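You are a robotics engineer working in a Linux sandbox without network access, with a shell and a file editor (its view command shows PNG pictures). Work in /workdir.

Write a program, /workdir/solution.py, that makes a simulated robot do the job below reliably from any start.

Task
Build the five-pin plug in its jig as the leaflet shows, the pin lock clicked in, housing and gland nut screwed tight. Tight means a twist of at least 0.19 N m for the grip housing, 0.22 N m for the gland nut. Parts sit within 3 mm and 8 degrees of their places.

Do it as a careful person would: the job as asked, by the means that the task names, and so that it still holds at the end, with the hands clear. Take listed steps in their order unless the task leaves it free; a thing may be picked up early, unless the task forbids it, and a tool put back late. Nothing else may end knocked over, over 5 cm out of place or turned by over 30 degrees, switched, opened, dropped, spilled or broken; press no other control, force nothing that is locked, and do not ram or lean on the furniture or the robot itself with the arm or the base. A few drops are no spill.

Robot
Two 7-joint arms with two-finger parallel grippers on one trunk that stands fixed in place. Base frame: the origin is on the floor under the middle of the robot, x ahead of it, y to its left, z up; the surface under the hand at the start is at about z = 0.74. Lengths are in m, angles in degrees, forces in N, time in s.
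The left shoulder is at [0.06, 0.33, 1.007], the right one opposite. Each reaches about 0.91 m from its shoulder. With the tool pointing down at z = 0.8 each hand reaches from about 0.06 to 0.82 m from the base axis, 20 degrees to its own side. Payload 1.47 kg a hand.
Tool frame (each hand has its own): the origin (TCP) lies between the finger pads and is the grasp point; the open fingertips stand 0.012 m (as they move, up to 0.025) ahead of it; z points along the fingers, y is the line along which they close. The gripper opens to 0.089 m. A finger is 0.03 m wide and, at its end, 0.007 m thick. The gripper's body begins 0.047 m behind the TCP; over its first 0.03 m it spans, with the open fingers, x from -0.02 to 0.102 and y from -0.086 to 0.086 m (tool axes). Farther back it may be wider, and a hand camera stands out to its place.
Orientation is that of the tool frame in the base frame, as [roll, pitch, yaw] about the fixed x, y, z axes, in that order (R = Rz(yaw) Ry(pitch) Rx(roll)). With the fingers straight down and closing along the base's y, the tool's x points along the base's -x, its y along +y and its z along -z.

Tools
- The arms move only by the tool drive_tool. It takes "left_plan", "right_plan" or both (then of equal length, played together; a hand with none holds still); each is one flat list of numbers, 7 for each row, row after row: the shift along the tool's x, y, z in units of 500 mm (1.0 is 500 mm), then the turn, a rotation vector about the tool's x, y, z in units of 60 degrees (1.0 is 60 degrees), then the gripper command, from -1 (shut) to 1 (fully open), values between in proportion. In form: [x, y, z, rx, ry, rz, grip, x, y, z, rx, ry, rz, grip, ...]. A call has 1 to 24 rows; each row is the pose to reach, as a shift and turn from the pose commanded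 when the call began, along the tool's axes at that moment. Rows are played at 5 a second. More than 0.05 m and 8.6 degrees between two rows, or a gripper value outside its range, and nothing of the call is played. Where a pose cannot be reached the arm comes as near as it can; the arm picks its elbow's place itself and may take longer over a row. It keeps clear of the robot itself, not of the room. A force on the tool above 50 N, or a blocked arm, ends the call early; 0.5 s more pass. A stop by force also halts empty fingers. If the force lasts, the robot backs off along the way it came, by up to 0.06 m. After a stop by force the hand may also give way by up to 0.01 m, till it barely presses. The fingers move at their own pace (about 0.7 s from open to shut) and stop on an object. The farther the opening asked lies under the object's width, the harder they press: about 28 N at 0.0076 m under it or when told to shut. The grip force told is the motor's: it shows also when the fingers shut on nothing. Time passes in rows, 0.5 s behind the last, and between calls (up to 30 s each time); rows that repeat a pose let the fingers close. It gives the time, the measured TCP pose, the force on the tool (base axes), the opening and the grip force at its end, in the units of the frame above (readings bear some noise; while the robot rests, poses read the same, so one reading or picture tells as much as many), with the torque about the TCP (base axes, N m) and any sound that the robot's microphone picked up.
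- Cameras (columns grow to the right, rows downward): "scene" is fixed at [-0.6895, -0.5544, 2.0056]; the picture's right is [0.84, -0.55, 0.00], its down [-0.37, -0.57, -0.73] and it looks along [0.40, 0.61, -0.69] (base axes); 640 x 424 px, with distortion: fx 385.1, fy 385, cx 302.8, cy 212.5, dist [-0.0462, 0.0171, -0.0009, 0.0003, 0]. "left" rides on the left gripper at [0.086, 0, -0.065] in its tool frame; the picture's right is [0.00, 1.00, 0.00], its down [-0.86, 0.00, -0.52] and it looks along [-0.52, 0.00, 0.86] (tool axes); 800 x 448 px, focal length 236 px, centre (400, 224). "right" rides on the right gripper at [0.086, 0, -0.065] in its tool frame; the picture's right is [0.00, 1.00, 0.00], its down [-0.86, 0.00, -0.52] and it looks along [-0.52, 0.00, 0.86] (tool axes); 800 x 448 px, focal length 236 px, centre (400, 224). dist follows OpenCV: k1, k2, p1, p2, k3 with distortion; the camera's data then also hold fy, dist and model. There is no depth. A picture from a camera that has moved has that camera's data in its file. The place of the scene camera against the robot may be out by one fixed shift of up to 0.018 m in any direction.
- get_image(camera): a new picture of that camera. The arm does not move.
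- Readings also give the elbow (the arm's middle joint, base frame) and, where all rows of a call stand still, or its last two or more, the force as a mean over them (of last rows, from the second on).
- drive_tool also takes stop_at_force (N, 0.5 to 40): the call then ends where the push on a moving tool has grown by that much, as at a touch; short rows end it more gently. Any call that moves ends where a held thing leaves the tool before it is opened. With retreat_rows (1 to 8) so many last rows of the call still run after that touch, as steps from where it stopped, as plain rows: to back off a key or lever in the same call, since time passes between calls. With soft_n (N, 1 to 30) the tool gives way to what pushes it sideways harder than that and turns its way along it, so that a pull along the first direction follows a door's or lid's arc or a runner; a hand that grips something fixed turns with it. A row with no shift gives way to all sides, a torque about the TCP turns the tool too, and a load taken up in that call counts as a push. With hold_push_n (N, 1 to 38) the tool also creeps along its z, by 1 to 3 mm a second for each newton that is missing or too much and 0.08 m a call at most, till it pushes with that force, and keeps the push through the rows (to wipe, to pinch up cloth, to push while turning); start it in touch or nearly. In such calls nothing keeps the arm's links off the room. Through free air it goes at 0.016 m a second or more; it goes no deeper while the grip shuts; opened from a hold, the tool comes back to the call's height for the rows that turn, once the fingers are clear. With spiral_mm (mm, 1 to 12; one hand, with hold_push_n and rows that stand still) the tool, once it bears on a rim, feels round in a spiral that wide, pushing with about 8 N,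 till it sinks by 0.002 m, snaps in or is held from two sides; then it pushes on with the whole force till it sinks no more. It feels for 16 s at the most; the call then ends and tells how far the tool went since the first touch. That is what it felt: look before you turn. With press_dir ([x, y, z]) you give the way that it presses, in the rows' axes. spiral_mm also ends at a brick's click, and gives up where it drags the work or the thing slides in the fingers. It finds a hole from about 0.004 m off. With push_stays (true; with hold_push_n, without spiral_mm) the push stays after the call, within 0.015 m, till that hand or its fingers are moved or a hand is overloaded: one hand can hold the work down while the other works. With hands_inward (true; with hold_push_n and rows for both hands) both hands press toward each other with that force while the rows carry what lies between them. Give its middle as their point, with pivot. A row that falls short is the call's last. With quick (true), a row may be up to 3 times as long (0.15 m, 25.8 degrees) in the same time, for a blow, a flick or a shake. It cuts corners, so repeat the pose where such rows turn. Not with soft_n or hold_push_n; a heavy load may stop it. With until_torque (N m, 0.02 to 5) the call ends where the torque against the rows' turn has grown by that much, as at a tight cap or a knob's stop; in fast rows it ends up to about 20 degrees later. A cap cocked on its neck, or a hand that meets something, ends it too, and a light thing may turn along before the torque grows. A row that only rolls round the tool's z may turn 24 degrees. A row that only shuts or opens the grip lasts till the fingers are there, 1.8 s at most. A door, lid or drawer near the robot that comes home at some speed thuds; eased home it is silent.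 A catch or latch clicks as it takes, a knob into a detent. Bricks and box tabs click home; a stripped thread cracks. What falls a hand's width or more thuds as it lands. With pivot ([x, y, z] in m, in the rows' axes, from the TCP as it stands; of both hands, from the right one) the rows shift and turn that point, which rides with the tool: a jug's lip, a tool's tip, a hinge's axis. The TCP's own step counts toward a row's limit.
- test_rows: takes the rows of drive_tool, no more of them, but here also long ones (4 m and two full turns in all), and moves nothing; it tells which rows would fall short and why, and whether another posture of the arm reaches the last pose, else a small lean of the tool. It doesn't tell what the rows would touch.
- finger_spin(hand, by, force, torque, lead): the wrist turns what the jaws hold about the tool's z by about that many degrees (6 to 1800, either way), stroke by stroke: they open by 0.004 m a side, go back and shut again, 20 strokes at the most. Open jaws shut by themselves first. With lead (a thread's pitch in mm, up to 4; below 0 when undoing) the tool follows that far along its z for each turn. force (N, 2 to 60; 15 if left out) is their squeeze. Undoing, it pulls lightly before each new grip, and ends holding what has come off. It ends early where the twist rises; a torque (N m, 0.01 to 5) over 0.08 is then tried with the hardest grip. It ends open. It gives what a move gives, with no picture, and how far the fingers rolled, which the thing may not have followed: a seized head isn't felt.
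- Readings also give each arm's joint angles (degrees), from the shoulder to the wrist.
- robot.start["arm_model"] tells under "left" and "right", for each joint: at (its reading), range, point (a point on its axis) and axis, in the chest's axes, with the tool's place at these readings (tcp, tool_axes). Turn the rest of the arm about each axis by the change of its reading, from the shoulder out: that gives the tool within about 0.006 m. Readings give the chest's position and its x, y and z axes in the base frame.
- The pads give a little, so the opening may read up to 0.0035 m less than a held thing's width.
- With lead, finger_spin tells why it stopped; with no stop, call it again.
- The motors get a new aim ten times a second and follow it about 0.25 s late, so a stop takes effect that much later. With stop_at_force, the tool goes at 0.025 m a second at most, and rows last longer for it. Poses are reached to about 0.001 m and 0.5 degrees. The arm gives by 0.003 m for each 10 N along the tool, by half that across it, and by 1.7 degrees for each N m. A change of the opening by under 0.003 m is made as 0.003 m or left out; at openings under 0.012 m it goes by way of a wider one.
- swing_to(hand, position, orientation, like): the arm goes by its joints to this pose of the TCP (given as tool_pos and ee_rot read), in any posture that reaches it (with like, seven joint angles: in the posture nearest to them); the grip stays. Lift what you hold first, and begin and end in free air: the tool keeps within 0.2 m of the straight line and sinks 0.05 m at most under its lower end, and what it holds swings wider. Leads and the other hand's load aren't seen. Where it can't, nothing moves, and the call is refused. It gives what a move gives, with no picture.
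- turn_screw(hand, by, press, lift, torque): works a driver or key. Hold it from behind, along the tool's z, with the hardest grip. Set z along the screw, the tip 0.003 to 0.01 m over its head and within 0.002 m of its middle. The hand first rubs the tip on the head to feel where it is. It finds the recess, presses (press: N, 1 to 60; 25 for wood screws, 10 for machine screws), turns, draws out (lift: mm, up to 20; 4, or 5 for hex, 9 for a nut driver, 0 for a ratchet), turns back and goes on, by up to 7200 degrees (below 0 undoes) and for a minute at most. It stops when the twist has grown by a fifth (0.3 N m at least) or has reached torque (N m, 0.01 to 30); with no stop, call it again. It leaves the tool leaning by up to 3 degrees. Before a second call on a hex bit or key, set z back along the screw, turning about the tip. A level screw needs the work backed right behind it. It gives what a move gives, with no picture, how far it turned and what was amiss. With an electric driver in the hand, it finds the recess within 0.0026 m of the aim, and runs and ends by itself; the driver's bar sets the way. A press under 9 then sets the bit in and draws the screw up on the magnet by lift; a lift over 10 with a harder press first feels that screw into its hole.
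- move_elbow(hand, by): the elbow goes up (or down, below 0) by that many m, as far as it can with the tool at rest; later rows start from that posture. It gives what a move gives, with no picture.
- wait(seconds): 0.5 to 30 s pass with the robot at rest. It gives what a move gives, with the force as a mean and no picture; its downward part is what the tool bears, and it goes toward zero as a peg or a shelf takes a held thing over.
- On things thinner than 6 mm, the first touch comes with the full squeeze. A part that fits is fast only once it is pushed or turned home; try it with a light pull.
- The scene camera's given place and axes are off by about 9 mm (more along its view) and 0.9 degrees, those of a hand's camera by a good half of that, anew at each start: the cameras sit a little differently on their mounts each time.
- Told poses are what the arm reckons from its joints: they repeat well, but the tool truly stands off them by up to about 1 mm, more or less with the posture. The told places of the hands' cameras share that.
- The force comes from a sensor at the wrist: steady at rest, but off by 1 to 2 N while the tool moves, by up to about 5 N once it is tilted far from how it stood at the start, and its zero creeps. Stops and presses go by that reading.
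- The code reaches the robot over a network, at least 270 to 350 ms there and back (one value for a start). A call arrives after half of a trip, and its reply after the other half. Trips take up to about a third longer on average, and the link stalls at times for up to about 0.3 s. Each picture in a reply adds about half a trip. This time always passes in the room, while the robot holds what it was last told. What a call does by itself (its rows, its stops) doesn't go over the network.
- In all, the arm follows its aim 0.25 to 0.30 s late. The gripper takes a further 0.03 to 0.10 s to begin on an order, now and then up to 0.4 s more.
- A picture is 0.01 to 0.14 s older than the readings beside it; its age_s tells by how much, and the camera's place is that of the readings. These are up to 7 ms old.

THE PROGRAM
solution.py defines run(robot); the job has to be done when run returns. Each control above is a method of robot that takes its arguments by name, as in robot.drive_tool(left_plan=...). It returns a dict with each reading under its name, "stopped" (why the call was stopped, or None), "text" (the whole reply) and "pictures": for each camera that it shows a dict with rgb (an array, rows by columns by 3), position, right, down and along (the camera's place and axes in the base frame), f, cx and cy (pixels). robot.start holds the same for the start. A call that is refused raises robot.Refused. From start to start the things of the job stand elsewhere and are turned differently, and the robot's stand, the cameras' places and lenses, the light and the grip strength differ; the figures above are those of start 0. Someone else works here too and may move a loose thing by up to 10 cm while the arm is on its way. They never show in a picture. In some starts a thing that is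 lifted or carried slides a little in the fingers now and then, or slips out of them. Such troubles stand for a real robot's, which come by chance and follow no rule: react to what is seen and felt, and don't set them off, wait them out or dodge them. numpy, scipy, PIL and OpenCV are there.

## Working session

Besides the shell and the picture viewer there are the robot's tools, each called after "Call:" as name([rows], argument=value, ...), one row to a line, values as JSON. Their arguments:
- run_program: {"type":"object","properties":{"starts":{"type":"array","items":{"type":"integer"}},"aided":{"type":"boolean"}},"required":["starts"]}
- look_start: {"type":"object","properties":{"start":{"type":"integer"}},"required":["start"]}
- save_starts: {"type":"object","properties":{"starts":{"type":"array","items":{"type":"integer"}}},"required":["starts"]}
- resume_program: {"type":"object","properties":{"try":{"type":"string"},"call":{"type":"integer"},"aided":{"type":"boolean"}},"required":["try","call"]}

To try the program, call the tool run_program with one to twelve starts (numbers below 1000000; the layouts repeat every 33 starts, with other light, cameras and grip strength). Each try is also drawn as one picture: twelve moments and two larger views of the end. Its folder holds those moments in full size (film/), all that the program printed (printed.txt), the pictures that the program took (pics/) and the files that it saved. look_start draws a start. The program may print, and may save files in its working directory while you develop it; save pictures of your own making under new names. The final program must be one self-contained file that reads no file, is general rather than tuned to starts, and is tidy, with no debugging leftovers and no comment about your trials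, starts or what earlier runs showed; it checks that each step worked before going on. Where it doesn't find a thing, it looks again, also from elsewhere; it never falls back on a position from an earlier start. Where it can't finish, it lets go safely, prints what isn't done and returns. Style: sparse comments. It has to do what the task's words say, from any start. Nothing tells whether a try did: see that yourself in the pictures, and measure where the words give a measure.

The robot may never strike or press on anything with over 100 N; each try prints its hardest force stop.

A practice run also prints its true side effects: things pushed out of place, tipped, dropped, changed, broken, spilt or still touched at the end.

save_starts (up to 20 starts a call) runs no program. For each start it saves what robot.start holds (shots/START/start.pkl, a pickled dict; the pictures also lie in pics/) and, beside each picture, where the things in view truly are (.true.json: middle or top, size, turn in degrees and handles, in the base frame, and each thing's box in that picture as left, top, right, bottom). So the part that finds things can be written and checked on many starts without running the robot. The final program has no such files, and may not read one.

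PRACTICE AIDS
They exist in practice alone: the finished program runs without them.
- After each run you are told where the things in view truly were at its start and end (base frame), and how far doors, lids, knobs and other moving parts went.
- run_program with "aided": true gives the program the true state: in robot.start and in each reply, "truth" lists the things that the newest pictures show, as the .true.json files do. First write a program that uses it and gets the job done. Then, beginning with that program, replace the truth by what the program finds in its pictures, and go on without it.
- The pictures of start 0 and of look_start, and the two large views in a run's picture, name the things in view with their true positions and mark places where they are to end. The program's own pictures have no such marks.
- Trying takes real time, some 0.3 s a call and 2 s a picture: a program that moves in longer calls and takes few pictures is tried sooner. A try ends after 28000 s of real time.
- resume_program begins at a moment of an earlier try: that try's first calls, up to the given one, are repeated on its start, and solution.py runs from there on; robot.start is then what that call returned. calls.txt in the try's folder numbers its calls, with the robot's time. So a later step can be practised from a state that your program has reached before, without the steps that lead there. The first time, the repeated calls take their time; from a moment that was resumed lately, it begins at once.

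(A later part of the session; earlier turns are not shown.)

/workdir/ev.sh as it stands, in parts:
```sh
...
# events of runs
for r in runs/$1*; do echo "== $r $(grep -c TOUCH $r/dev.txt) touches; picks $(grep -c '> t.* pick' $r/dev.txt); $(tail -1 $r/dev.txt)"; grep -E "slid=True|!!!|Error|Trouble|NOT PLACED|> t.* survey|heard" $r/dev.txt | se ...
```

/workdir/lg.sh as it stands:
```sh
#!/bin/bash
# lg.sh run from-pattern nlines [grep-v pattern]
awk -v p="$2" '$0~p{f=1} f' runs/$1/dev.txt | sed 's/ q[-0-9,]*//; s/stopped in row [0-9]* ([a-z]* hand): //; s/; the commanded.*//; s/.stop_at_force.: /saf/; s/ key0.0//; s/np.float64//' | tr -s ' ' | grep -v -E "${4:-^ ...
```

Call:
run_program(starts=[248,254,21,3,12,16,27,9], aided=true)

```text
start 248: the program ran to its end; ended at 906 s after 375 calls; force stops 0; side effects: none; picture: runs/063_start248/film.png
truly, at the start (base frame, m): front shell middle [0.535, 0.274, 0.774], turned -95.0 degrees; brass pin middle [0.7, 0.32, 0.783], turned -90.0 degrees; brass pin middle [0.7, 0.29, 0.783], turned -90.0 degrees; green-banded earth pin middle [0.7, 0.26, 0.785], turned -90.0 degrees; brass pin middle [0.7, 0.23, 0.783], turned -90.0 degrees; brass pin middle [0.7, 0.2, 0.783], turned -90.0 degrees; cord seal middle [0.568, -0.073, 0.75], turned 145.0 degrees; clamp ring middle [0.594, -0.305, 0.747], turned 132.0 degrees; pin lock middle [0.465, -0.052, 0.76], turned -152.0 degrees; grip housing middle [0.642, -0.199, 0.766], turned 49.0 degrees; gland nut middle [0.726, 0.028, 0.756], turned 3.0 degrees
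truly, at the end (base frame, m): front shell middle [0.628, 0.05, 0.786], turned -91.0 degrees; green-banded earth pin middle [0.7, 0.26, 0.785], turned -90.0 degrees; cord seal middle [0.63, 0.049, 0.908], turned 142.0 degrees; pin lock middle [0.465, -0.052, 0.76], turned -152.0 degrees; grip housing middle [0.63, 0.05, 0.855], turned -52.0 degrees; gland nut middle [0.63, 0.05, 0.909], turned -10.0 degrees; scrap tray middle [0.64, -0.63, 0.755], turned -90.0 degrees

start 254: the program ran to its end; ended at 954 s after 413 calls; force stops 0; side effects: none; picture: runs/063_start254/film.png
truly, at the start (base frame, m): front shell middle [0.599, 0.213, 0.774], turned 102.0 degrees; brass pin middle [0.7, 0.27, 0.783], turned -90.0 degrees; brass pin middle [0.7, 0.24, 0.783], turned -90.0 degrees; green-banded earth pin middle [0.7, 0.21, 0.785], turned -90.0 degrees; brass pin middle [0.7, 0.18, 0.783], turned -90.0 degrees; brass pin middle [0.7, 0.15, 0.783], turned -90.0 degrees; cord seal middle [0.387, -0.064, 0.75], turned -16.0 degrees; clamp ring middle [0.66, -0.318, 0.747], turned 35.0 degrees; pin lock middle [0.753, 0.008, 0.76], turned -100.0 degrees; grip housing middle [0.649, -0.205, 0.766], turned -155.0 degrees; gland nut middle [0.737, -0.107, 0.756], turned 64.0 degrees
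truly, at the end (base frame, m): front shell middle [0.628, 0.0, 0.786], turned -90.0 degrees; clamp ring middle [0.63, 0.0, 0.914], turned 104.0 degrees; grip housing middle [0.63, 0.0, 0.855], turned -164.0 degrees; scrap tray middle [0.64, -0.68, 0.755], turned -90.0 degrees

start 21: the program ran to its end; ended at 810 s after 352 calls; force stops 0; side effects: none; picture: runs/063_start21/film.png
truly, at the start (base frame, m): front shell middle [0.651, 0.274, 0.774], turned 142.0 degrees; brass pin middle [0.7, 0.17, 0.783], turned -90.0 degrees; brass pin middle [0.7, 0.14, 0.783], turned -90.0 degrees; green-banded earth pin middle [0.7, 0.11, 0.785], turned -90.0 degrees; brass pin middle [0.7, 0.08, 0.783], turned -90.0 degrees; brass pin middle [0.7, 0.05, 0.783], turned -90.0 degrees; cord seal middle [0.521, -0.304, 0.75], turned -64.0 degrees; clamp ring middle [0.575, -0.329, 0.747], turned 86.0 degrees; pin lock middle [0.699, -0.318, 0.76], turned -72.0 degrees; grip housing middle [0.516, -0.191, 0.766], turned 101.0 degrees; gland nut middle [0.449, -0.032, 0.756], turned -179.0 degrees
truly, at the end (base frame, m): front shell middle [0.628, -0.1, 0.786], turned -90.0 degrees; brass pin middle [0.7, 0.17, 0.783], turned -90.0 degrees; brass pin middle [0.7, 0.14, 0.783], turned -90.0 degrees; green-banded earth pin middle [0.7, 0.11, 0.785], turned -90.0 degrees; brass pin middle [0.7, 0.08, 0.783], turned -90.0 degrees; brass pin middle [0.7, 0.05, 0.783], turned -90.0 degrees; cord seal middle [0.63, -0.1, 0.908], turned -47.0 degrees; clamp ring middle [0.63, -0.1, 0.914], turned 65.0 degrees; pin lock middle [0.699, -0.318, 0.76], turned -72.0 degrees; grip housing middle [0.63, -0.1, 0.855], turned -79.0 degrees; gland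 nut middle [0.63, -0.1, 0.909], turned 157.0 degrees; two-way adapter middle [0.568, 0.771, 0.749], turned 10.0 degrees

start 3: the program ran to its end; ended at 1048 s after 472 calls; force stops 0; side effects: none; picture: runs/063_start3/film.png
truly, at the start (base frame, m): front shell middle [0.812, 0.22, 0.774], turned 19.0 degrees; brass pin middle [0.7, 0.17, 0.783], turned -90.0 degrees; brass pin middle [0.7, 0.14, 0.783], turned -90.0 degrees; green-banded earth pin middle [0.7, 0.11, 0.785], turned -90.0 degrees; brass pin middle [0.7, 0.08, 0.783], turned -90.0 degrees; brass pin middle [0.7, 0.05, 0.783], turned -90.0 degrees; cord seal middle [0.602, -0.249, 0.75], turned 71.0 degrees; clamp ring middle [0.645, -0.433, 0.747], turned -166.0 degrees; pin lock middle [0.563, -0.339, 0.76], turned -101.0 degrees; grip housing middle [0.749, -0.148, 0.766], turned 69.0 degrees; gland nut middle [0.753, -0.026, 0.756], turned -18.0 degrees; leaflet middle [0.913, -0.159, 0.873], turned -91.0 degrees
truly, at the end (base frame, m): front shell middle [0.628, -0.1, 0.786], turned -89.0 degrees; brass pin middle [0.7, 0.17, 0.783], turned -90.0 degrees; brass pin middle [0.7, 0.14, 0.783], turned -90.0 degrees; green-banded earth pin middle [0.7, 0.11, 0.785], turned -90.0 degrees; brass pin middle [0.7, 0.08, 0.783], turned -90.0 degrees; brass pin middle [0.7, 0.05, 0.783], turned -90.0 degrees; pin lock middle [0.563, -0.339, 0.76], turned -101.0 degrees; grip housing middle [0.63, -0.1, 0.855], turned 87.0 degrees; gland nut middle [0.63, -0.1, 0.909], turned -1.0 degrees; two-way adapter middle [0.568, 0.771, 0.749], turned 10.0 degrees

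start 12: the program ran to its end; ended at 1128 s after 477 calls; force stops 0; side effects: none; picture: runs/063_start12/film.png
truly, at the start (base frame, m): front shell middle [0.533, 0.228, 0.774], turned -144.0 degrees; brass pin middle [0.7, 0.27, 0.783], turned -90.0 degrees; brass pin middle [0.7, 0.24, 0.783], turned -90.0 degrees; green-banded earth pin middle [0.7, 0.21, 0.785], turned -90.0 degrees; brass pin middle [0.7, 0.18, 0.783], turned -90.0 degrees; brass pin middle [0.7, 0.15, 0.783], turned -90.0 degrees; cord seal middle [0.543, -0.248, 0.75], turned -62.0 degrees; clamp ring middle [0.583, -0.386, 0.747], turned -119.0 degrees; pin lock middle [0.47, -0.195, 0.76], turned 18.0 degrees; grip housing middle [0.698, -0.324, 0.766], turned 23.0 degrees; gland nut middle [0.56, -0.132, 0.756], turned -116.0 degrees
truly, at the end (base frame, m): front shell middle [0.628, 0.0, 0.786], turned -89.0 degrees; clamp ring middle [0.63, -0.001, 0.914], turned 166.0 degrees; pin lock middle [0.47, -0.195, 0.76], turned 18.0 degrees; grip housing middle [0.63, 0.0, 0.855], turned 41.0 degrees; scrap tray middle [0.64, -0.68, 0.755], turned -90.0 degrees

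start 16: the program ran to its end; ended at 1345 s after 603 calls; force stops 0; side effects: none; picture: runs/063_start16/film.png
truly, at the start (base frame, m): front shell middle [0.516, 0.105, 0.774], turned 129.0 degrees; brass pin middle [0.7, 0.27, 0.783], turned -90.0 degrees; brass pin middle [0.7, 0.24, 0.783], turned -90.0 degrees; green-banded earth pin middle [0.7, 0.21, 0.785], turned -90.0 degrees; brass pin middle [0.7, 0.18, 0.783], turned -90.0 degrees; brass pin middle [0.7, 0.15, 0.783], turned -90.0 degrees; cord seal middle [0.5, -0.121, 0.75], turned 175.0 degrees; clamp ring middle [0.558, -0.022, 0.747], turned -74.0 degrees; pin lock middle [0.732, -0.041, 0.76], turned 143.0 degrees; grip housing middle [0.598, -0.175, 0.766], turned 120.0 degrees; gland nut middle [0.504, -0.18, 0.756], turned -160.0 degrees
truly, at the end (base frame, m): front shell middle [0.628, 0.0, 0.786], turned -88.0 degrees; brass pin middle [0.7, 0.27, 0.783], turned -90.0 degrees; brass pin middle [0.7, 0.24, 0.783], turned -90.0 degrees; green-banded earth pin middle [0.7, 0.21, 0.785], turned -90.0 degrees; brass pin middle [0.7, 0.18, 0.783], turned -90.0 degrees; brass pin middle [0.7, 0.15, 0.783], turned -90.0 degrees; clamp ring middle [0.63, 0.0, 0.914], turned -46.0 degrees; pin lock middle [0.732, -0.041, 0.76], turned 143.0 degrees; grip housing middle [0.63, 0.0, 0.855], turned -97.0 degrees; gland nut middle [0.63, 0.0, 0.909], turned -148.0 degrees; scrap tray middle [0.64, -0.68, 0.755], turned -90.0 degrees

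start 27: the program ran to its end; ended at 1012 s after 477 calls; force stops 0; side effects: none; picture: runs/063_start27/film.png
truly, at the start (base frame, m): front shell middle [0.744, 0.468, 0.774], turned -151.0 degrees; brass pin middle [0.7, 0.37, 0.783], turned -90.0 degrees; brass pin middle [0.7, 0.34, 0.783], turned -90.0 degrees; green-banded earth pin middle [0.7, 0.31, 0.785], turned -90.0 degrees; brass pin middle [0.7, 0.28, 0.783], turned -90.0 degrees; brass pin middle [0.7, 0.25, 0.783], turned -90.0 degrees; cord seal middle [0.74, -0.18, 0.75], turned -5.0 degrees; clamp ring middle [0.748, 0.027, 0.747], turned 29.0 degrees; pin lock middle [0.751, 0.126, 0.76], turned 15.0 degrees; grip housing middle [0.631, -0.109, 0.766], turned 132.0 degrees; gland nut middle [0.492, -0.199, 0.756], turned 157.0 degrees
truly, at the end (base frame, m): front shell middle [0.628, 0.1, 0.786], turned -90.0 degrees; green-banded earth pin middle [0.7, 0.31, 0.785], turned -90.0 degrees; cord seal middle [0.63, 0.1, 0.908], turned 0.0 degrees; pin lock middle [0.751, 0.126, 0.76], turned 15.0 degrees; grip housing middle [0.63, 0.1, 0.855], turned -41.0 degrees; gland nut middle [0.63, 0.1, 0.909], turned 87.0 degrees; scrap tray middle [0.64, -0.58, 0.755], turned -90.0 degrees; wheel guard middle [0.63, -0.84, 0.864], turned -90.0 degrees

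start 9: the program ran to its end; ended at 986 s after 421 calls; force stops 0; side effects: none; picture: runs/063_start9/film.png
truly, at the start (base frame, m): front shell middle [0.509, 0.094, 0.774], turned -71.0 degrees; brass pin middle [0.7, 0.22, 0.783], turned -90.0 degrees; brass pin middle [0.7, 0.19, 0.783], turned -90.0 degrees; green-banded earth pin middle [0.7, 0.16, 0.785], turned -90.0 degrees; brass pin middle [0.7, 0.13, 0.783], turned -90.0 degrees; brass pin middle [0.7, 0.1, 0.783], turned -90.0 degrees; cord seal middle [0.505, -0.403, 0.75], turned -139.0 degrees; clamp ring middle [0.549, -0.23, 0.747], turned -166.0 degrees; pin lock middle [0.719, -0.319, 0.76], turned 112.0 degrees; grip housing middle [0.675, -0.46, 0.766], turned -20.0 degrees; gland nut middle [0.75, 0.017, 0.756], turned 176.0 degrees; two-way adapter middle [0.568, 0.821, 0.749], turned 10.0 degrees; leaflet middle [0.916, -0.057, 0.873], turned -90.0 degrees
truly, at the end (base frame, m): front shell middle [0.628, -0.05, 0.786], turned -91.0 degrees; brass pin middle [0.7, 0.22, 0.783], turned -90.0 degrees; brass pin middle [0.7, 0.19, 0.783], turned -90.0 degrees; green-banded earth pin middle [0.7, 0.16, 0.785], turned -90.0 degrees; brass pin middle [0.7, 0.13, 0.783], turned -90.0 degrees; brass pin middle [0.7, 0.1, 0.783], turned -90.0 degrees; clamp ring middle [0.631, -0.051, 0.914], turned -65.0 degrees; pin lock middle [0.719, -0.319, 0.76], turned 112.0 degrees; grip housing middle [0.63, -0.05, 0.855], turned 55.0 degrees; gland nut middle [0.63, -0.05, 0.909], turned 162.0 degrees; two-way adapter middle [0.568, 0.821, 0.749], turned 10.0 degrees; scrap tray middle [0.64, -0.73, 0.755], turned -90.0 degrees
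```

```bash
cd /workdir && for d in runs/063_*; do echo == $d; grep '!!!' $d/dev.txt | sed 's/np.float64//g; s/array//g; s/np.True_/T/g; s/np.False_/F/g; s/!!! //' | tr -s ' ' | grep -v 'round$' | grep -v 'SEEN cord seal True True' | cut -c1-170; done
```

```text
== runs/063_start12
While grip housing: the grip housing slipped out of the fingers
INJECT 6.9 -7.1 got 6.5
SEEN clamp ring True True (([ 1.6, 0.5, 914.9]), (0.2), T) TRUE ring (([ 0.9, 0.6, 914. ]), 0) seal (([ 0.9, 0.6, 908. ]), 0)
check_seal
INJECT 6.8 1.9 got 8.9
SEEN clamp ring True True (([ 1.3, -0.4, 914.6]), (0.1), T) TRUE ring (([ 0.9, -0.4, 914. ]), 0) seal (([ 0.9, 0.6, 908. ]), 0)
check_seal
INJECT 5.9 -8.5 got 11.3
SEEN clamp ring True False (([ 5.7, 1.5, 921.4]), (31.1), F) TRUE ring (([ 5.9, 1.6, 921. ]), 30) seal (([ -0.1, 0.6, 908. ]), 0)
check_seal
SEEN clamp ring True True (([ 0.5, -0. , 915. ]), (0.3), T) TRUE ring (([ -0.1, -0.4, 914. ]), 0) seal (([ -0.1, -0.4, 908. ]), 0)
check_seal
INJECT 7.2 -4.8 got 11.9
SEEN clamp ring True True (([ 0.5, -0.1, 914.9]), (0.2), T) TRUE ring (([ -0.1, -0.4, 914. ]), 0) seal (([ -0.1, -0.4, 908. ]), 0)
== runs/063_start16
While grip housing: the grip housing slipped out of the fingers
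INJECT 7.6 -7.3 got 11.8
SEEN clamp ring True False (([ 1.1, 0.8, 919.4]), (18.5), T) TRUE ring (([ 1. , 1.1, 919. ]), 18) seal (([ 0. , 0.1, 908. ]), 0)
press_home clamp ring
SEEN clamp ring True True (([ 0. , -0.1, 914.7]), (0.3), T) TRUE ring (([ 0. , 0.1, 914. ]), 0) seal (([ 0. , 0.1, 908. ]), 0)
check_seal
INJECT 6.8 -3.1 got 6.6
SEEN clamp ring True True (([ 0.1, 0.4, 914.6]), (0.1), T) TRUE ring (([ 0. , 0.1, 914. ]), 0) seal (([ 0. , 0.1, 908. ]), 0)
check_seal
INJECT 7.8 -0.9 got 8.8
SEEN clamp ring True True (([ 0.4, 0.1, 914.5]), (0.3), T) TRUE ring (([ 1. , 0.1, 914. ]), 0) seal (([ 0. , 0.1, 908. ]), 0)
check_seal
INJECT 4.9 -9.0 got 9.7
SEEN clamp ring True False (([ 3. , 0.7, 920.4]), (25.2), T) TRUE ring (([ 3. , 1.1, 920. ]), 25) seal (([ 0. , 0.1, 908. ]), 0)
press_home clamp ring
SEEN clamp ring True False (([ 2.8, 0.9, 921. ]), (24.1), T) TRUE ring (([ 3. , 1.1, 920. ]), 24) seal (([ 0. , 0.1, 908. ]), 0)
press_home clamp ring
SEEN clamp ring True False (([ 2.8, 1. , 921. ]), (23.2), T) TRUE ring (([ 3. , 1.1, 920. ]), 23) seal (([ 0. , 0.1, 908. ]), 0)
press_home clamp ring
SEEN clamp ring True False (([ 2.7, 1.1, 921. ]), (22.6), T) TRUE ring (([ 3. , 1.1, 920. ]), 23) seal (([ 0. , 0.1, 908. ]), 0)
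press_home clamp ring
SEEN clamp ring True False (([ 2.6, 1.1, 921.1]), (21.2), T) TRUE ring (([ 3. , 1.1, 920. ]), 22) seal (([ 0. , 0.1, 908. ]), 0)
press_home clamp ring
SEEN clamp ring True False (([ 2.2, 1.1, 920.9]), (20.2), T) TRUE ring (([ 2. , 1.1, 920. ]), 21) seal (([ 0. , 0.1, 908. ]), 0)
press_home clamp ring
SEEN clamp ring True False (([ 2.2, 1.2, 920.6]), (20.7), T) TRUE ring (([ 2. , 1.1, 920. ]), 21) seal (([ 0. , 0.1, 908. ]), 0)
press_home clamp ring
SEEN clamp ring True False (([ 2.1, 1.3, 920.9]), (20.7), T) TRUE ring (([ 2. , 1.1, 920. ]), 21) seal (([ 0. , 0.1, 908. ]), 0)
press_home clamp ring
While clamp ring: the clamp ring could not be put in
SEEN clamp ring True False (([ 2.2, 1.3, 920.8]), (20.6), T) TRUE ring (([ 2. , 1.1, 920. ]), 21) seal (([ 0. , 0.1, 908. ]), 0)
press_home clamp ring
SEEN clamp ring True False (([ 2.1, 1.2, 921. ]), (20.3), T) TRUE ring (([ 2. , 1.1, 920. ]), 20) seal (([ 0. , 0.1, 908. ]), 0)
press_home clamp ring
SEEN clamp ring True True (([ 0.3, 0.2, 914.7]), (0.4), T) TRUE ring (([ 0. , 0.1, 914. ]), 0) seal (([ 0. , 0.1, 908. ]), 0)
== runs/063_start21
INJECT 4.6 1.0 got 4.6
SEEN clamp ring True True (([ 0.4, 0.7, 914.6]), (0.1), T) TRUE ring (([ 1. , 0.1, 914. ]), 0) seal (([ 1. , 1.1, 908. ]), 0)
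check_seal
INJECT 4.7 1.5 got 4.6
SEEN clamp ring True True (([ -0.2, 0.6, 914.6]), (0.1), T) TRUE ring (([ -0. , 0.1, 914. ]), 0) seal (([ -0. , 1.1, 908. ]), 0)
check_seal
INJECT 6.2 -6.9 got 5.8
SEEN clamp ring True True (([ 0.6, 0.7, 914.7]), (0.0), T) TRUE ring (([ 1. , 1.1, 914. ]), 0) seal (([ 1. , 1.1, 908. ]), 0)
check_seal
INJECT 5.5 3.3 got 5.2
SEEN clamp ring True True (([ -0.1, 0.2, 915. ]), (0.3), T) TRUE ring (([ -0. , 0.1, 914. ]), 0) seal (([ -0. , 0.1, 908. ]), 0)
== runs/063_start248
INJECT 6.0 -8.3 got 5.7
SEEN clamp ring True True (([ -0.5, 0.1, 914.6]), (0.5), T) TRUE ring (([ -0.6, -0.1, 914. ]), 0) seal (([ 0.4, -0.1, 908. ]), 0)
check_seal
INJECT 8.3 4.2 got 8.0
SEEN clamp ring True True (([ -0.7, -0.1, 914.3]), (0.4), T) TRUE ring (([ -0.6, -0.1, 914. ]), 0) seal (([ -0.6, -0.1, 908. ]), 0)
check_seal
INJECT 4.9 9.1 got 5.2
SEEN clamp ring True False (([ 0.6, 0.2, 919.2]), (8.6), T) TRUE ring (([ 0.4, -0.1, 919. ]), 9) seal (([ 0.4, -0.1, 908. ]), 0)
press_home clamp ring
SEEN clamp ring True True (([ -0.4, 0.3, 914.7]), (0.2), T) TRUE ring (([ 0.4, -0.1, 914. ]), 0) seal (([ 0.4, -0.1, 908. ]), 0)
check_seal
INJECT 5.9 2.2 got 6.5
SEEN clamp ring True True (([ -0.8, 0.2, 914.3]), (0.2), T) TRUE ring (([ -0.6, -0.1, 914. ]), 0) seal (([ 0.4, -0.1, 908. ]), 0)
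== runs/063_start254
INJECT 5.6 -2.0 got 9.7
SEEN clamp ring True False (([ 1.6, 1.9, 919.2]), (19.3), T) TRUE ring (([ 1.5, 2.3, 919. ]), 19) seal (([ 0.5, 1.3, 908. ]), 0)
press_home clamp ring
SEEN clamp ring True True (([ -0.7, 0.2, 914.8]), (0.4), T) TRUE ring (([ -0.5, 1.3, 914. ]), 0) seal (([ 0.5, 1.3, 908. ]), 0)
check_seal
INJECT 5.6 9.9 got 10.1
While clamp ring: the right arm does not reach its goal
SEEN clamp ring True True (([ -0.4, -0. , 914.7]), (0.3), T) TRUE ring (([ 0.5, 0.3, 914. ]), 0) seal (([ 0.5, 1.3, 908. ]), 0)
check_seal
INJECT 4.5 2.2 got 9.0
SEEN clamp ring True True (([ 0.1, 0.2, 914.6]), (0.1), T) TRUE ring (([ 0.5, 1.3, 914. ]), 0) seal (([ 0.5, 1.3, 908. ]), 0)
check_seal
INJECT 3.7 -6.3 got 9.1
SEEN clamp ring True False (([ 1.7, 2.6, 921.4]), (18.3), T) TRUE ring (([ 1.5, 3.3, 921. ]), 18) seal (([ 0.5, 1.3, 908. ]), 0)
press_home clamp ring
SEEN clamp ring True True (([ -0.4, 0.3, 914.9]), (0.6), T) TRUE ring (([ -0.5, 1.3, 914. ]), 0) seal (([ 0.5, 1.3, 908. ]), 0)
== runs/063_start27
While cord seal: the cord seal does not go in
INJECT 6.5 -5.9 got 6.2
SEEN clamp ring True True (([ 0.1, -0.3, 914.3]), (0.2), T) TRUE ring (([ -0.2, -0.2, 914. ]), 0) seal (([ -0.2, -0.2, 908. ]), 0)
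check_seal
INJECT 5.8 10.8 got 5.3
SEEN clamp ring True True (([ -0.1, 0.5, 914.3]), (0.0), T) TRUE ring (([ -0.2, 0.8, 914. ]), 0) seal (([ -0.2, 0.8, 908. ]), 0)
check_seal
INJECT 5.7 -4.0 got 5.4
SEEN clamp ring True True (([ -0. , 0.4, 914.3]), (0.2), T) TRUE ring (([ -0.2, 0.8, 914. ]), 0) seal (([ -0.2, 0.8, 908. ]), 0)
check_seal
INJECT 8.8 -2.4 got 8.6
SEEN clamp ring True True (([ -0. , -0.1, 914.7]), (0.0), T) TRUE ring (([ -0.2, -0.2, 914. ]), 0) seal (([ -0.2, -0.2, 908. ]), 0)
== runs/063_start3
INJECT 6.2 11.7 got 11.3
SEEN clamp ring True True (([ 0.1, 0.1, 914.7]), (0.2), T) TRUE ring (([ -0.1, 0.2, 914. ]), 0) seal (([ -0.1, 0.2, 908. ]), 0)
check_seal
INJECT 8.3 -6.1 got 12.2
SEEN clamp ring True False (([ 3.2, 0.1, 920.9]), (24.3), T) TRUE ring (([ 2.9, 0.2, 920. ]), 25) seal (([ -0.1, 0.2, 908. ]), 0)
press_home clamp ring
SEEN clamp ring True False (([ 2.9, 0.1, 920.6]), (23.2), T) TRUE ring (([ 2.9, 0.2, 920. ]), 23) seal (([ -0.1, 0.2, 908. ]), 0)
press_home clamp ring
SEEN clamp ring True False (([ 2.5, -0.3, 920.5]), (22.2), T) TRUE ring (([ 2.9, 0.2, 920. ]), 22) seal (([ -0.1, 0.2, 908. ]), 0)
press_home clamp ring
SEEN clamp ring True False (([ 2.7, -0.2, 920.8]), (21.3), T) TRUE ring (([ 2.9, 0.2, 920. ]), 21) seal (([ -0.1, 0.2, 908. ]), 0)
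press_home clamp ring
SEEN clamp ring True True (([ 0.1, 0.3, 914.9]), (0.2), T) TRUE ring (([ -0.1, 0.2, 914. ]), 0) seal (([ -0.1, 0.2, 908. ]), 0)
check_seal
INJECT 4.5 -6.0 got 9.4
SEEN clamp ring True False (([ 2.3, 0.3, 919.8]), (21.7), T) TRUE ring (([ 1.9, 1.2, 919. ]), 21) seal (([ -0.1, 0.2, 908. ]), 0)
press_home clamp ring
SEEN clamp ring True True (([ 0.2, -0.2, 914.5]), (0.3), T) TRUE ring (([ -0.1, -0.8, 914. ]), 0) seal (([ -0.1, 0.2, 908. ]), 0)
check_seal
INJECT 7.3 2.6 got 6.7
SEEN clamp ring True True (([ -0.1, 0.5, 914.7]), (0.1), T) TRUE ring (([ -0.1, 0.2, 914. ]), 0) seal (([ -0.1, 0.2, 908. ]), 0)
== runs/063_start9
INJECT 7.4 1.1 got 6.6
SEEN clamp ring True True (([ -0.9, -0.3, 915. ]), (0.2), T) TRUE ring (([ -1.2, -0.1, 914. ]), 0) seal (([ -1.2, -1.1, 908. ]), 0)
check_seal
INJECT 4.0 -6.7 got 4.0
SEEN clamp ring True True (([ -0.4, 0.2, 914.8]), (0.3), T) TRUE ring (([ -1.2, -0.1, 914. ]), 0) seal (([ -0.2, -0.1, 908. ]), 0)
check_seal
While clamp ring: the clamp ring was not gripped
SEEN clamp ring False False False TRUE ring (([-203.2, -42.1, 747. ]), 0) seal (([ -0.2, -0.1, 908. ]), 0)
INJECT 8.2 2.2 got 7.8
SEEN clamp ring True True (([ -0.6, -0.2, 914.4]), (0.4), T) TRUE ring (([ -1.2, -0.1, 914. ]), 0) seal (([ -0.2, -0.1, 908. ]), 0)
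check_seal
INJECT 6.3 -0.8 got 5.7
SEEN clamp ring True True (([ -0.2, -0.3, 914.9]), (0.2), T) TRUE ring (([ -0.2, -0.1, 914. ]), 0) seal (([ -0.2, -0.1, 908. ]), 0)
```

```bash
cd /workdir && ./lg.sh 063_start27 '=== cord seal' 75 'colour|fit (jig|front)' | cut -c1-170
```

```text
 > t322.8 put_in =========== cord seal
 grasp cord seal: ('right', array([ 736.9, -179.1, 777.1, -170. , -10. , 0. ]), (35.1), array([630., 101., 897.]), 0.0) 0.5s
 > t322.8 pick cord seal [ 740. -178. 740.] tilt 0
 . t327.9 l drive n16 [ 361.2 580.2 1050. -140.4 0.1 0. ] F[0.6, -0.2, 0.6] Mz-0.01 w69.7 g0.1 
 . t329.9 r drive n2 [ 359.1 -580.1 1050.2 -220.3 -0. 0. ] F[0.4, -0.4, 0.1] Mz0.0 w60.8 g0.0 
 . t335.1 r drive n17 [ 738.4 -172.8 854.9 -240.1 -0.2 0. ] F[0.5, -0.2, 0.0] Mz-0.01 w60.8 g0.1 
 fit cord seal v1 #35 share 0.92 at [ 739.3 -180. 740. ] moved [-0.9 -1.6 -0. ] tilt 0.3 x-1.3 err[-0.7 -0. 0.2] truetilt 0
 fit cord seal v1 #35 share 0.92 at [ 739.3 -180. 739.9] moved [ 0.1 -0. -0.1] tilt 0.3 x5.2 err[-0.7 -0. 0.2] truetilt 0
 fit cord seal v1 #35 share 0.92 at [ 739.3 -180. 739.9] moved [-0.4 0.7 -0.1] tilt 0.3 x4.4 err[-0.7 0. 0.2] truetilt 0
 fit cord seal v1 #35 share 0.41 at [ 746. -189.2 752. ] moved [ 0. 0.2 -0. ] tilt 90.1 x-54.4 err[ 0. -0.9 2. ] truetilt 0
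 fit cord seal v1 #35 share 0.43 at [ 747.2 -188.2 752.1] moved [ 0.8 -0.2 0. ] tilt 90.1 x-47.7 err[ 0.4 -0.6 2. ] truetilt 0
 grasp cord seal: ('right', array([ 735.9, -180.6, 777.1, -170. , -10. , 0. ]), (34.0), array([630., 99., 897.]), 0.0) 0.4s
 . t338.5 r drive n2 [ 738.3 -172.7 853.5 -240.1 -0.2 0. ] F[0.3, -0.4, 0.1] Mz-0.01 w38.1 g0.0 
 . t341.4 r drive n10 [ 736. -180.7 821.3 -170.1 -10. 0. ] F[0.1, -0.2, 0.3] Mz0.0 w38.1 g0.0 
 fit cord seal v2 #36 share 0.92 at [ 739.3 -180.3 740.6] moved [ 0.1 -0.3 0.7] tilt 0.6 x-0.9 err[-0.6 -0.3 0.9] truetilt 0
 fit cord seal v1 #36 share 0.92 at [ 739.3 -180.3 740.6] moved [-0. 0. 0.] tilt 0.6 x-0.9 err[-0.6 -0.3 0.9] truetilt 0
 . t342.9 r drive n1 [ 736.3 -181. 822.4 -170.3 -10. 0. ] F[0.1, -0.2, 0.2] Mz0.01 w38.1 g0.0 
 . t345.6 r drive n9 {saf6} [ 736.8 -181.5 777.2 -170.3 -10. 0. ] F[0.2, -0.2, 0.2] Mz0.01 w38.1 g0.0 
 . t347.6 r drive n2 [ 736.6 -181.3 777.4 -170.3 -10. 0. ] F[0.2, -0.1, 0.4] Mz0.0 w19.7 g24.4 
 . t349.9 r drive n7 {saf15} [ 737.3 -182. 807.4 -170.3 -10. 0. ] F[0.2, -0.3, 0.2] Mz0.0 w19.7 g24.8 
 > t349.9 insert cord seal
 . t352.8 r drive n10 [ 628.9 95.6 985.4 -140.4 -10.6 0. ] F[0.7, -0.5, 0.1] Mz0.0 w19.7 g24.5 
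 . t354.1 r drive n1 [ 627.9 97.4 955.1 -140.4 -10.6 0. ] F[0.2, -0.2, 0.1] Mz0.01 w19.7 g25.1 
 > INHAND cord seal slid=True before err[ 0.6 -1.4 0.8] truetilt 1 after err[-1.8 -2.9 -3. ] key0.0 truetilt 1 d[-3.5 -0.4 3.3] r-1.6 shares 0.41 0.62
 fit grip housing v1 #37 share 0.56 at [630.2 99.3 801.9] moved [0.1 0.3 0.2] tilt 0.2 x-180.0 err[ 0. -0.8 -0.6] truetilt 0
 . t355.9 r drive n1 [ 629.2 98.3 953.1 -140.4 -12.1 0. ] F[-0.2, 0.0, 0.2] Mz0.0 w19.7 g25.1 
 . t356.9 r drive n1 [ 629.6 98.1 950. -140.4 -12. 0. ] F[0.0, -0.1, 0.2] Mz0.0 w19.7 g25.6 
 . t358.9 r drive n7 {saf4} [ 630.1 98.7 944.1 -140.2 -12.3 0. ] F[-0.2, -0.1, 0.7] Mz0.0 w19.7 g25.2 TOUCH
 . t360.8 r drive n4 {saf7} [ 630.2 99.5 944.2 -140.2 -12.4 0. ] F[-0.1, -0.3, 1.1] Mz0.0 w19.7 g24.9 TOUCH
 . t361.9 r drive n1 [ 629.5 98. 950.8 -140.2 -12.4 0. ] F[0.1, 0.0, 0.1] Mz0.0 w19.7 g24.7 
 . t363.0 r drive n1 [ 628.9 98.2 950.6 -140.2 -12.4 0. ] F[0.0, -0.1, 0.1] Mz0.0 w19.7 g25.0 
 . t364.1 r drive n1 [ 628.9 98.2 950.5 -140.2 -12.4 0. ] F[0.1, -0.2, 0.1] Mz0.0 w19.7 g24.8 
 . t365.1 r drive n1 [ 628.8 97. 950.5 -140.2 -12.4 0. ] F[0.0, 0.0, 0.1] Mz0.0 w19.7 g24.7 
 . t367.2 r drive n7 {saf4} [ 629. 97.8 944. -140.2 -12.4 0. ] F[-0.1, -0.2, 0.9] Mz0.01 w19.7 g25.5 TOUCH
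 . t368.9 r drive n4 {saf7} [ 629.3 97.5 944. -140.2 -12.4 0. ] F[-0.3, 0.0, 0.6] Mz0.01 w19.7 g24.7 TOUCH
 . t370.0 r drive n1 [ 629.2 97.2 950.2 -140.2 -12.4 0. ] F[0.3, 0.0, -0.1] Mz0.01 w19.7 g24.7 
 . t371.1 r drive n1 [ 630.8 99. 950.1 -140.2 -12.4 0. ] F[0.2, 0.0, 0.2] Mz0.0 w19.7 g24.7 
 . t373.1 r drive n7 {saf4} [ 631.2 99.3 944.2 -140.2 -12.6 0. ] F[0.0, -0.1, 0.6] Mz0.0 w19.7 g25.0 TOUCH
 . t374.8 r drive n4 {saf7} [ 632. 99.4 944.5 -140.2 -12.8 0. ] F[-0.3, -0.2, 1.0] Mz0.0 w19.7 g24.7 TOUCH
 . t375.9 r drive n1 [ 631.7 99. 949.6 -140.3 -12.4 0. ] F[0.3, 0.0, 0.0] Mz-0.01 w19.7 g25.2 
 . t376.9 r drive n1 [ 630.7 97.8 950. -140.3 -12.5 0. ] F[0.1, -0.1, 0.0] Mz0.0 w19.7 g24.4 
 . t378.9 r drive n7 {saf4} [ 630.8 97.6 944.1 -140.3 -12.7 0. ] F[-0.1, 0.0, 0.5] Mz0.0 w19.7 g25.4 TOUCH
 . t380.7 r drive n4 {saf7} [ 631.4 97.7 944.2 -139.8 -12.3 0. ] F[-0.1, -0.2, 1.7] Mz0.0 w19.7 g25.1 TOUCH
 . t381.8 r drive n1 [ 631. 97.3 950.2 -139.8 -12.3 0. ] F[0.2, 0.0, -0.2] Mz0.0 w19.7 g25.1 
 . t382.9 r drive n1 [ 628.9 98.8 950.1 -139.9 -12.3 0. ] F[0.3, 0.0, 0.0] Mz0.01 w19.7 g25.0 
 . t384.9 r drive n7 {saf4} [ 629.7 99.2 944.2 -139.9 -12.6 0. ] F[0.3, 0.1, 0.9] Mz0.01 w19.7 g24.9 TOUCH
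 . t386.6 r drive n4 {saf7} [ 630. 99.8 944. -139.8 -12.7 0. ] F[0.1, -0.2, 0.8] Mz0.01 w19.7 g25.1 TOUCH
 . t387.7 r drive n1 [ 629.4 98.6 950.3 -139.9 -12.4 0. ] F[0.2, 0.0, 0.0] Mz0.0 w19.7 g24.5 
 . t388.7 r drive n1 [ 630.7 98.4 959.5 -139.9 -12.4 0. ] F[0.2, 0.0, -0.1] Mz0.0 w19.7 g25.4 
 > INHAND cord seal slid=False before err[-2.3 -2.2 -3.9] truetilt 2 after err[-2.3 -2.1 -3.8] key0.0 truetilt 2 d[ 0.1 -0.1 -0.1] r-0.0 shares 0.54 0.62
 fit grip housing v1 #38 share 0.56 at [630.3 99.4 801.8] moved [0.3 0.4 0.1] tilt 0.2 x-180.0 err[ 0.2 -0.7 -0.7] truetilt 0
 . t390.5 r drive n1 [ 630.4 97.4 952.5 -139.9 -12.4 0. ] F[0.1, -0.2, 0.0] Mz-0.01 w19.7 g24.7 
 . t391.6 r drive n1 [ 630.2 97.8 950. -139.9 -12.4 0. ] F[0.2, -0.1, 0.1] Mz0.01 w19.7 g24.9 
 . t393.7 r drive n7 {saf4} [ 630.1 98.3 943.9 -139.9 -12.7 0. ] F[-0.1, -0.1, 0.7] Mz0.0 w19.7 g25.1 TOUCH
 . t395.4 r drive n4 {saf7} [ 630.5 98.6 944. -139.9 -12.4 0. ] F[0.3, 0.3, 0.9] Mz0.01 w19.7 g25.0 TOUCH
 . t396.5 r drive n1 [ 630.2 98.3 950. -139.8 -12.3 0. ] F[0.4, 0.0, -0.2] Mz0.01 w19.7 g24.3 
 . t397.6 r drive n1 [ 628.7 97.5 950.2 -139.8 -12.3 0. ] F[0.2, 0.0, -0.1] Mz0.0 w19.7 g24.4 
 . t399.6 r drive n7 {saf4} [ 629.5 97.8 943.9 -139.9 -12.5 0. ] F[-0.1, 0.0, 0.8] Mz0.0 w19.7 g24.8 TOUCH
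 . t401.3 r drive n4 {saf7} [ 629.9 98.1 943.9 -139.9 -12.7 0. ] F[-0.1, -0.1, 0.9] Mz0.0 w19.7 g25.1 TOUCH
 . t402.4 r drive n1 [ 629.2 97.7 950. -139.9 -12.2 0. ] F[0.1, 0.0, -0.3] Mz0.0 w19.7 g24.8 
 . t403.4 r drive n1 [ 630.5 97.8 950.9 -139.9 -12.3 0. ] F[0.1, 0.1, 0.0] Mz0.0 w19.7 g24.9 
 . t405.3 r drive n7 {saf4} [ 631.8 98.1 944.6 -139.9 -12.3 0. ] F[-0.1, -0.1, 0.6] Mz0.0 w19.7 g24.7 TOUCH
 . t406.3 r drive n1 [ 631.2 97.7 949.6 -139.9 -12.3 0. ] F[0.0, 0.1, -0.3] Mz-0.01 w19.7 g25.1 
 . t407.4 r drive n1 [ 629.1 99.3 950.3 -139.9 -12.3 0. ] F[0.3, 0.0, 0.0] Mz0.01 w19.7 g24.3 
 . t409.5 r drive n7 {saf4} [ 629.2 99.4 944.1 -139.9 -12.6 0. ] F[-0.1, 0.2, 0.7] Mz0.0 w19.7 g25.3 TOUCH
 . t411.4 r drive n4 {saf7} [ 629.4 99.7 944.1 -139.9 -12.7 0. ] F[0.0, -0.1, 0.8] Mz0.0 w19.7 g24.8 TOUCH
 . t412.4 r drive n1 [ 628.9 99.5 950.5 -140. -12.3 0. ] F[0.1, 0.2, -0.1] Mz-0.01 w19.7 g24.6 
 . t413.5 r drive n1 [ 630.3 96.9 950.4 -140. -12.4 0. ] F[0.3, 0.3, 0.0] Mz-0.01 w19.7 g25.1 
 . t414.6 r drive n1 [ 630.4 96.8 950.2 -140. -12.4 0. ] F[0.3, 0.1, 0.0] Mz0.01 w19.7 g25.1 
 . t415.6 r drive n1 [ 630.3 96.8 950.2 -140. -12.4 0. ] F[0.2, 0.2, 0.1] Mz0.0 w19.7 g25.5 
 . t416.7 r drive n1 [ 630.4 96.8 950.2 -140. -12.4 0. ] F[0.2, 0.3, 0.0] Mz0.0 w19.7 g24.8 
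 . t418.7 r drive n7 {saf4} [ 629.6 96.8 943.8 -140. -12.7 0. ] F[-0.1, 0.2, 0.6] Mz0.0 w19.7 g24.8 TOUCH
 . t420.5 r drive n4 {saf7} [ 629.3 96.9 943.9 -139.9 -12.3 0. ] F[-0.1, 0.2, 0.6] Mz0.0 w19.7 g25.0 TOUCH
 . t421.6 r drive n1 [ 629.4 97.1 950. -139.9 -12.3 0. ] F[0.3, 0.2, -0.2] Mz0.0 w19.7 g24.9 
 . t422.6 r drive n1 [ 629.9 99.6 950.5 -139.9 -12.4 0. ] F[0.3, 0.1, 0.1] Mz-0.01 w19.7 g24.9 
```

```bash
cd /workdir && grep -n "was not gripped" runs/063_start9/dev.txt; n=$(grep -n "was not gripped" runs/063_start9/dev.txt | cut -d: -f1); sed -n "$((n-22)),$((n+1))p" runs/063_start9/dev.txt | sed 's/ q[-0-9,]*//' | tr -s ' ' | cut -c1-190
```

```text
844:!!! While clamp ring: the clamp ring was not gripped
 colour 0.43
 fit cord seal v2 #62 share 0.37 at [631. -50. 906.6] moved [ 0.1 0.2 -2.5] tilt 7.1 x-179.0 err[-0.3 -0.1 8.8] key0.0 truetilt 0
 colour 0.43
 colour 0.43
 > ONPLUG cord seal True placed
!!! SEEN cord seal True True (array([ -0.2, 0.7, 907.9]), np.float64(0.1), True) TRUE ring (array([-150.2, -11.1, 747. ]), 0) seal (array([ -0.2, -0.1, 908. ]), 0)
 grasp clamp ring: ('right', array([ 479.8, -60.4, 766.7, -150. , 0. , 0. ]), np.float64(14.1), array([630., -50., 907.]), 0.0) 2.5s
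 > t596.3 pick clamp ring [480. -60. 740.] tilt 0
 . t600.2 r drive n2 [631.3 -58.3 987.6 -79.9 0.2 0. ] F[-0.4, -0.1, 0.3] Mz-0.01 w60.5 g0.0 
 . t601.9 r drive n3 [567.5 -88.1 947.8 -79.9 0.2 0. ] F[-0.6, -0.3, 0.6] Mz0.0 w60.5 g0.1 
 . t603.5 r drive n4 [481.1 -68.3 849. -80. 0.2 0. ] F[-0.2, 0.0, 0.4] Mz0.0 w60.5 g0.1 
 fit clamp ring v1 #63 share 0.88 at [479.6 -60.3 740.1] moved [-0.2 0.1 0.1] tilt 0.2 x-127.8 err[-0.3 0.7 0.1] key0.0 truetilt 0
 fit clamp ring v1 #63 share 0.88 at [479.6 -60.3 740.2] moved [-0.3 0.6 0.2] tilt 0.1 x-1.0 err[-0.3 0.7 0.2] key0.0 truetilt 0
 fit clamp ring v1 #63 share 0.41 at [481. -64.3 755.5] moved [-0.5 -1.4 -0. ] tilt 89.8 x111.5 err[-1.4 3.3 8.6] key0.0 truetilt 0
 grasp clamp ring: ('right', array([ 479.7, -60.3, 766.8, -150. , 0. , 0. ]), np.float64(14.1), array([630., -50., 907.]), 0.0) 1.0s
 . t606.9 r drive n2 [481. -68.3 848.8 -79.9 0.2 0. ] F[-0.4, -0.2, 0.5] Mz0.0 w45.5 g0.2 
 . t609.9 r drive n10 [ 479.7 -61. 812.1 -150. 0.1 0. ] F[-0.4, -0.2, 0.4] Mz0.0 w45.5 g0.0 
 fit clamp ring v2 #64 share 0.87 at [479.6 -60.2 740.5] moved [-0.1 0.1 0.3] tilt 0.5 x-127.8 err[-0.4 0.8 0.5] key0.0 truetilt 0
 fit clamp ring v1 #64 share 0.90 at [479.6 -60.2 740.5] moved [-0. -0. 0.] tilt 0.5 x-127.8 err[-0.4 0.8 0.5] key0.0 truetilt 0
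 . t611.5 r drive n1 [ 479.5 -61. 812.1 -149.8 0.1 0. ] F[-0.6, -0.1, 0.5] Mz0.0 w45.5 g0.1 
 . t614.2 r drive n9 {'stop_at_force': 6} [ 479.4 -60.1 767.3 -149.8 0.2 0. ] F[-0.3, -0.4, 0.5] Mz-0.01 w45.5 g0.1 
 . t615.6 r drive n2 [ 479.4 -60.2 767.5 -149.8 0.1 0. ] F[-0.6, -0.3, 0.5] Mz0.0 w21.6 g0.0 
!!! While clamp ring: the clamp ring was not gripped
 > t615.6 recover 
```

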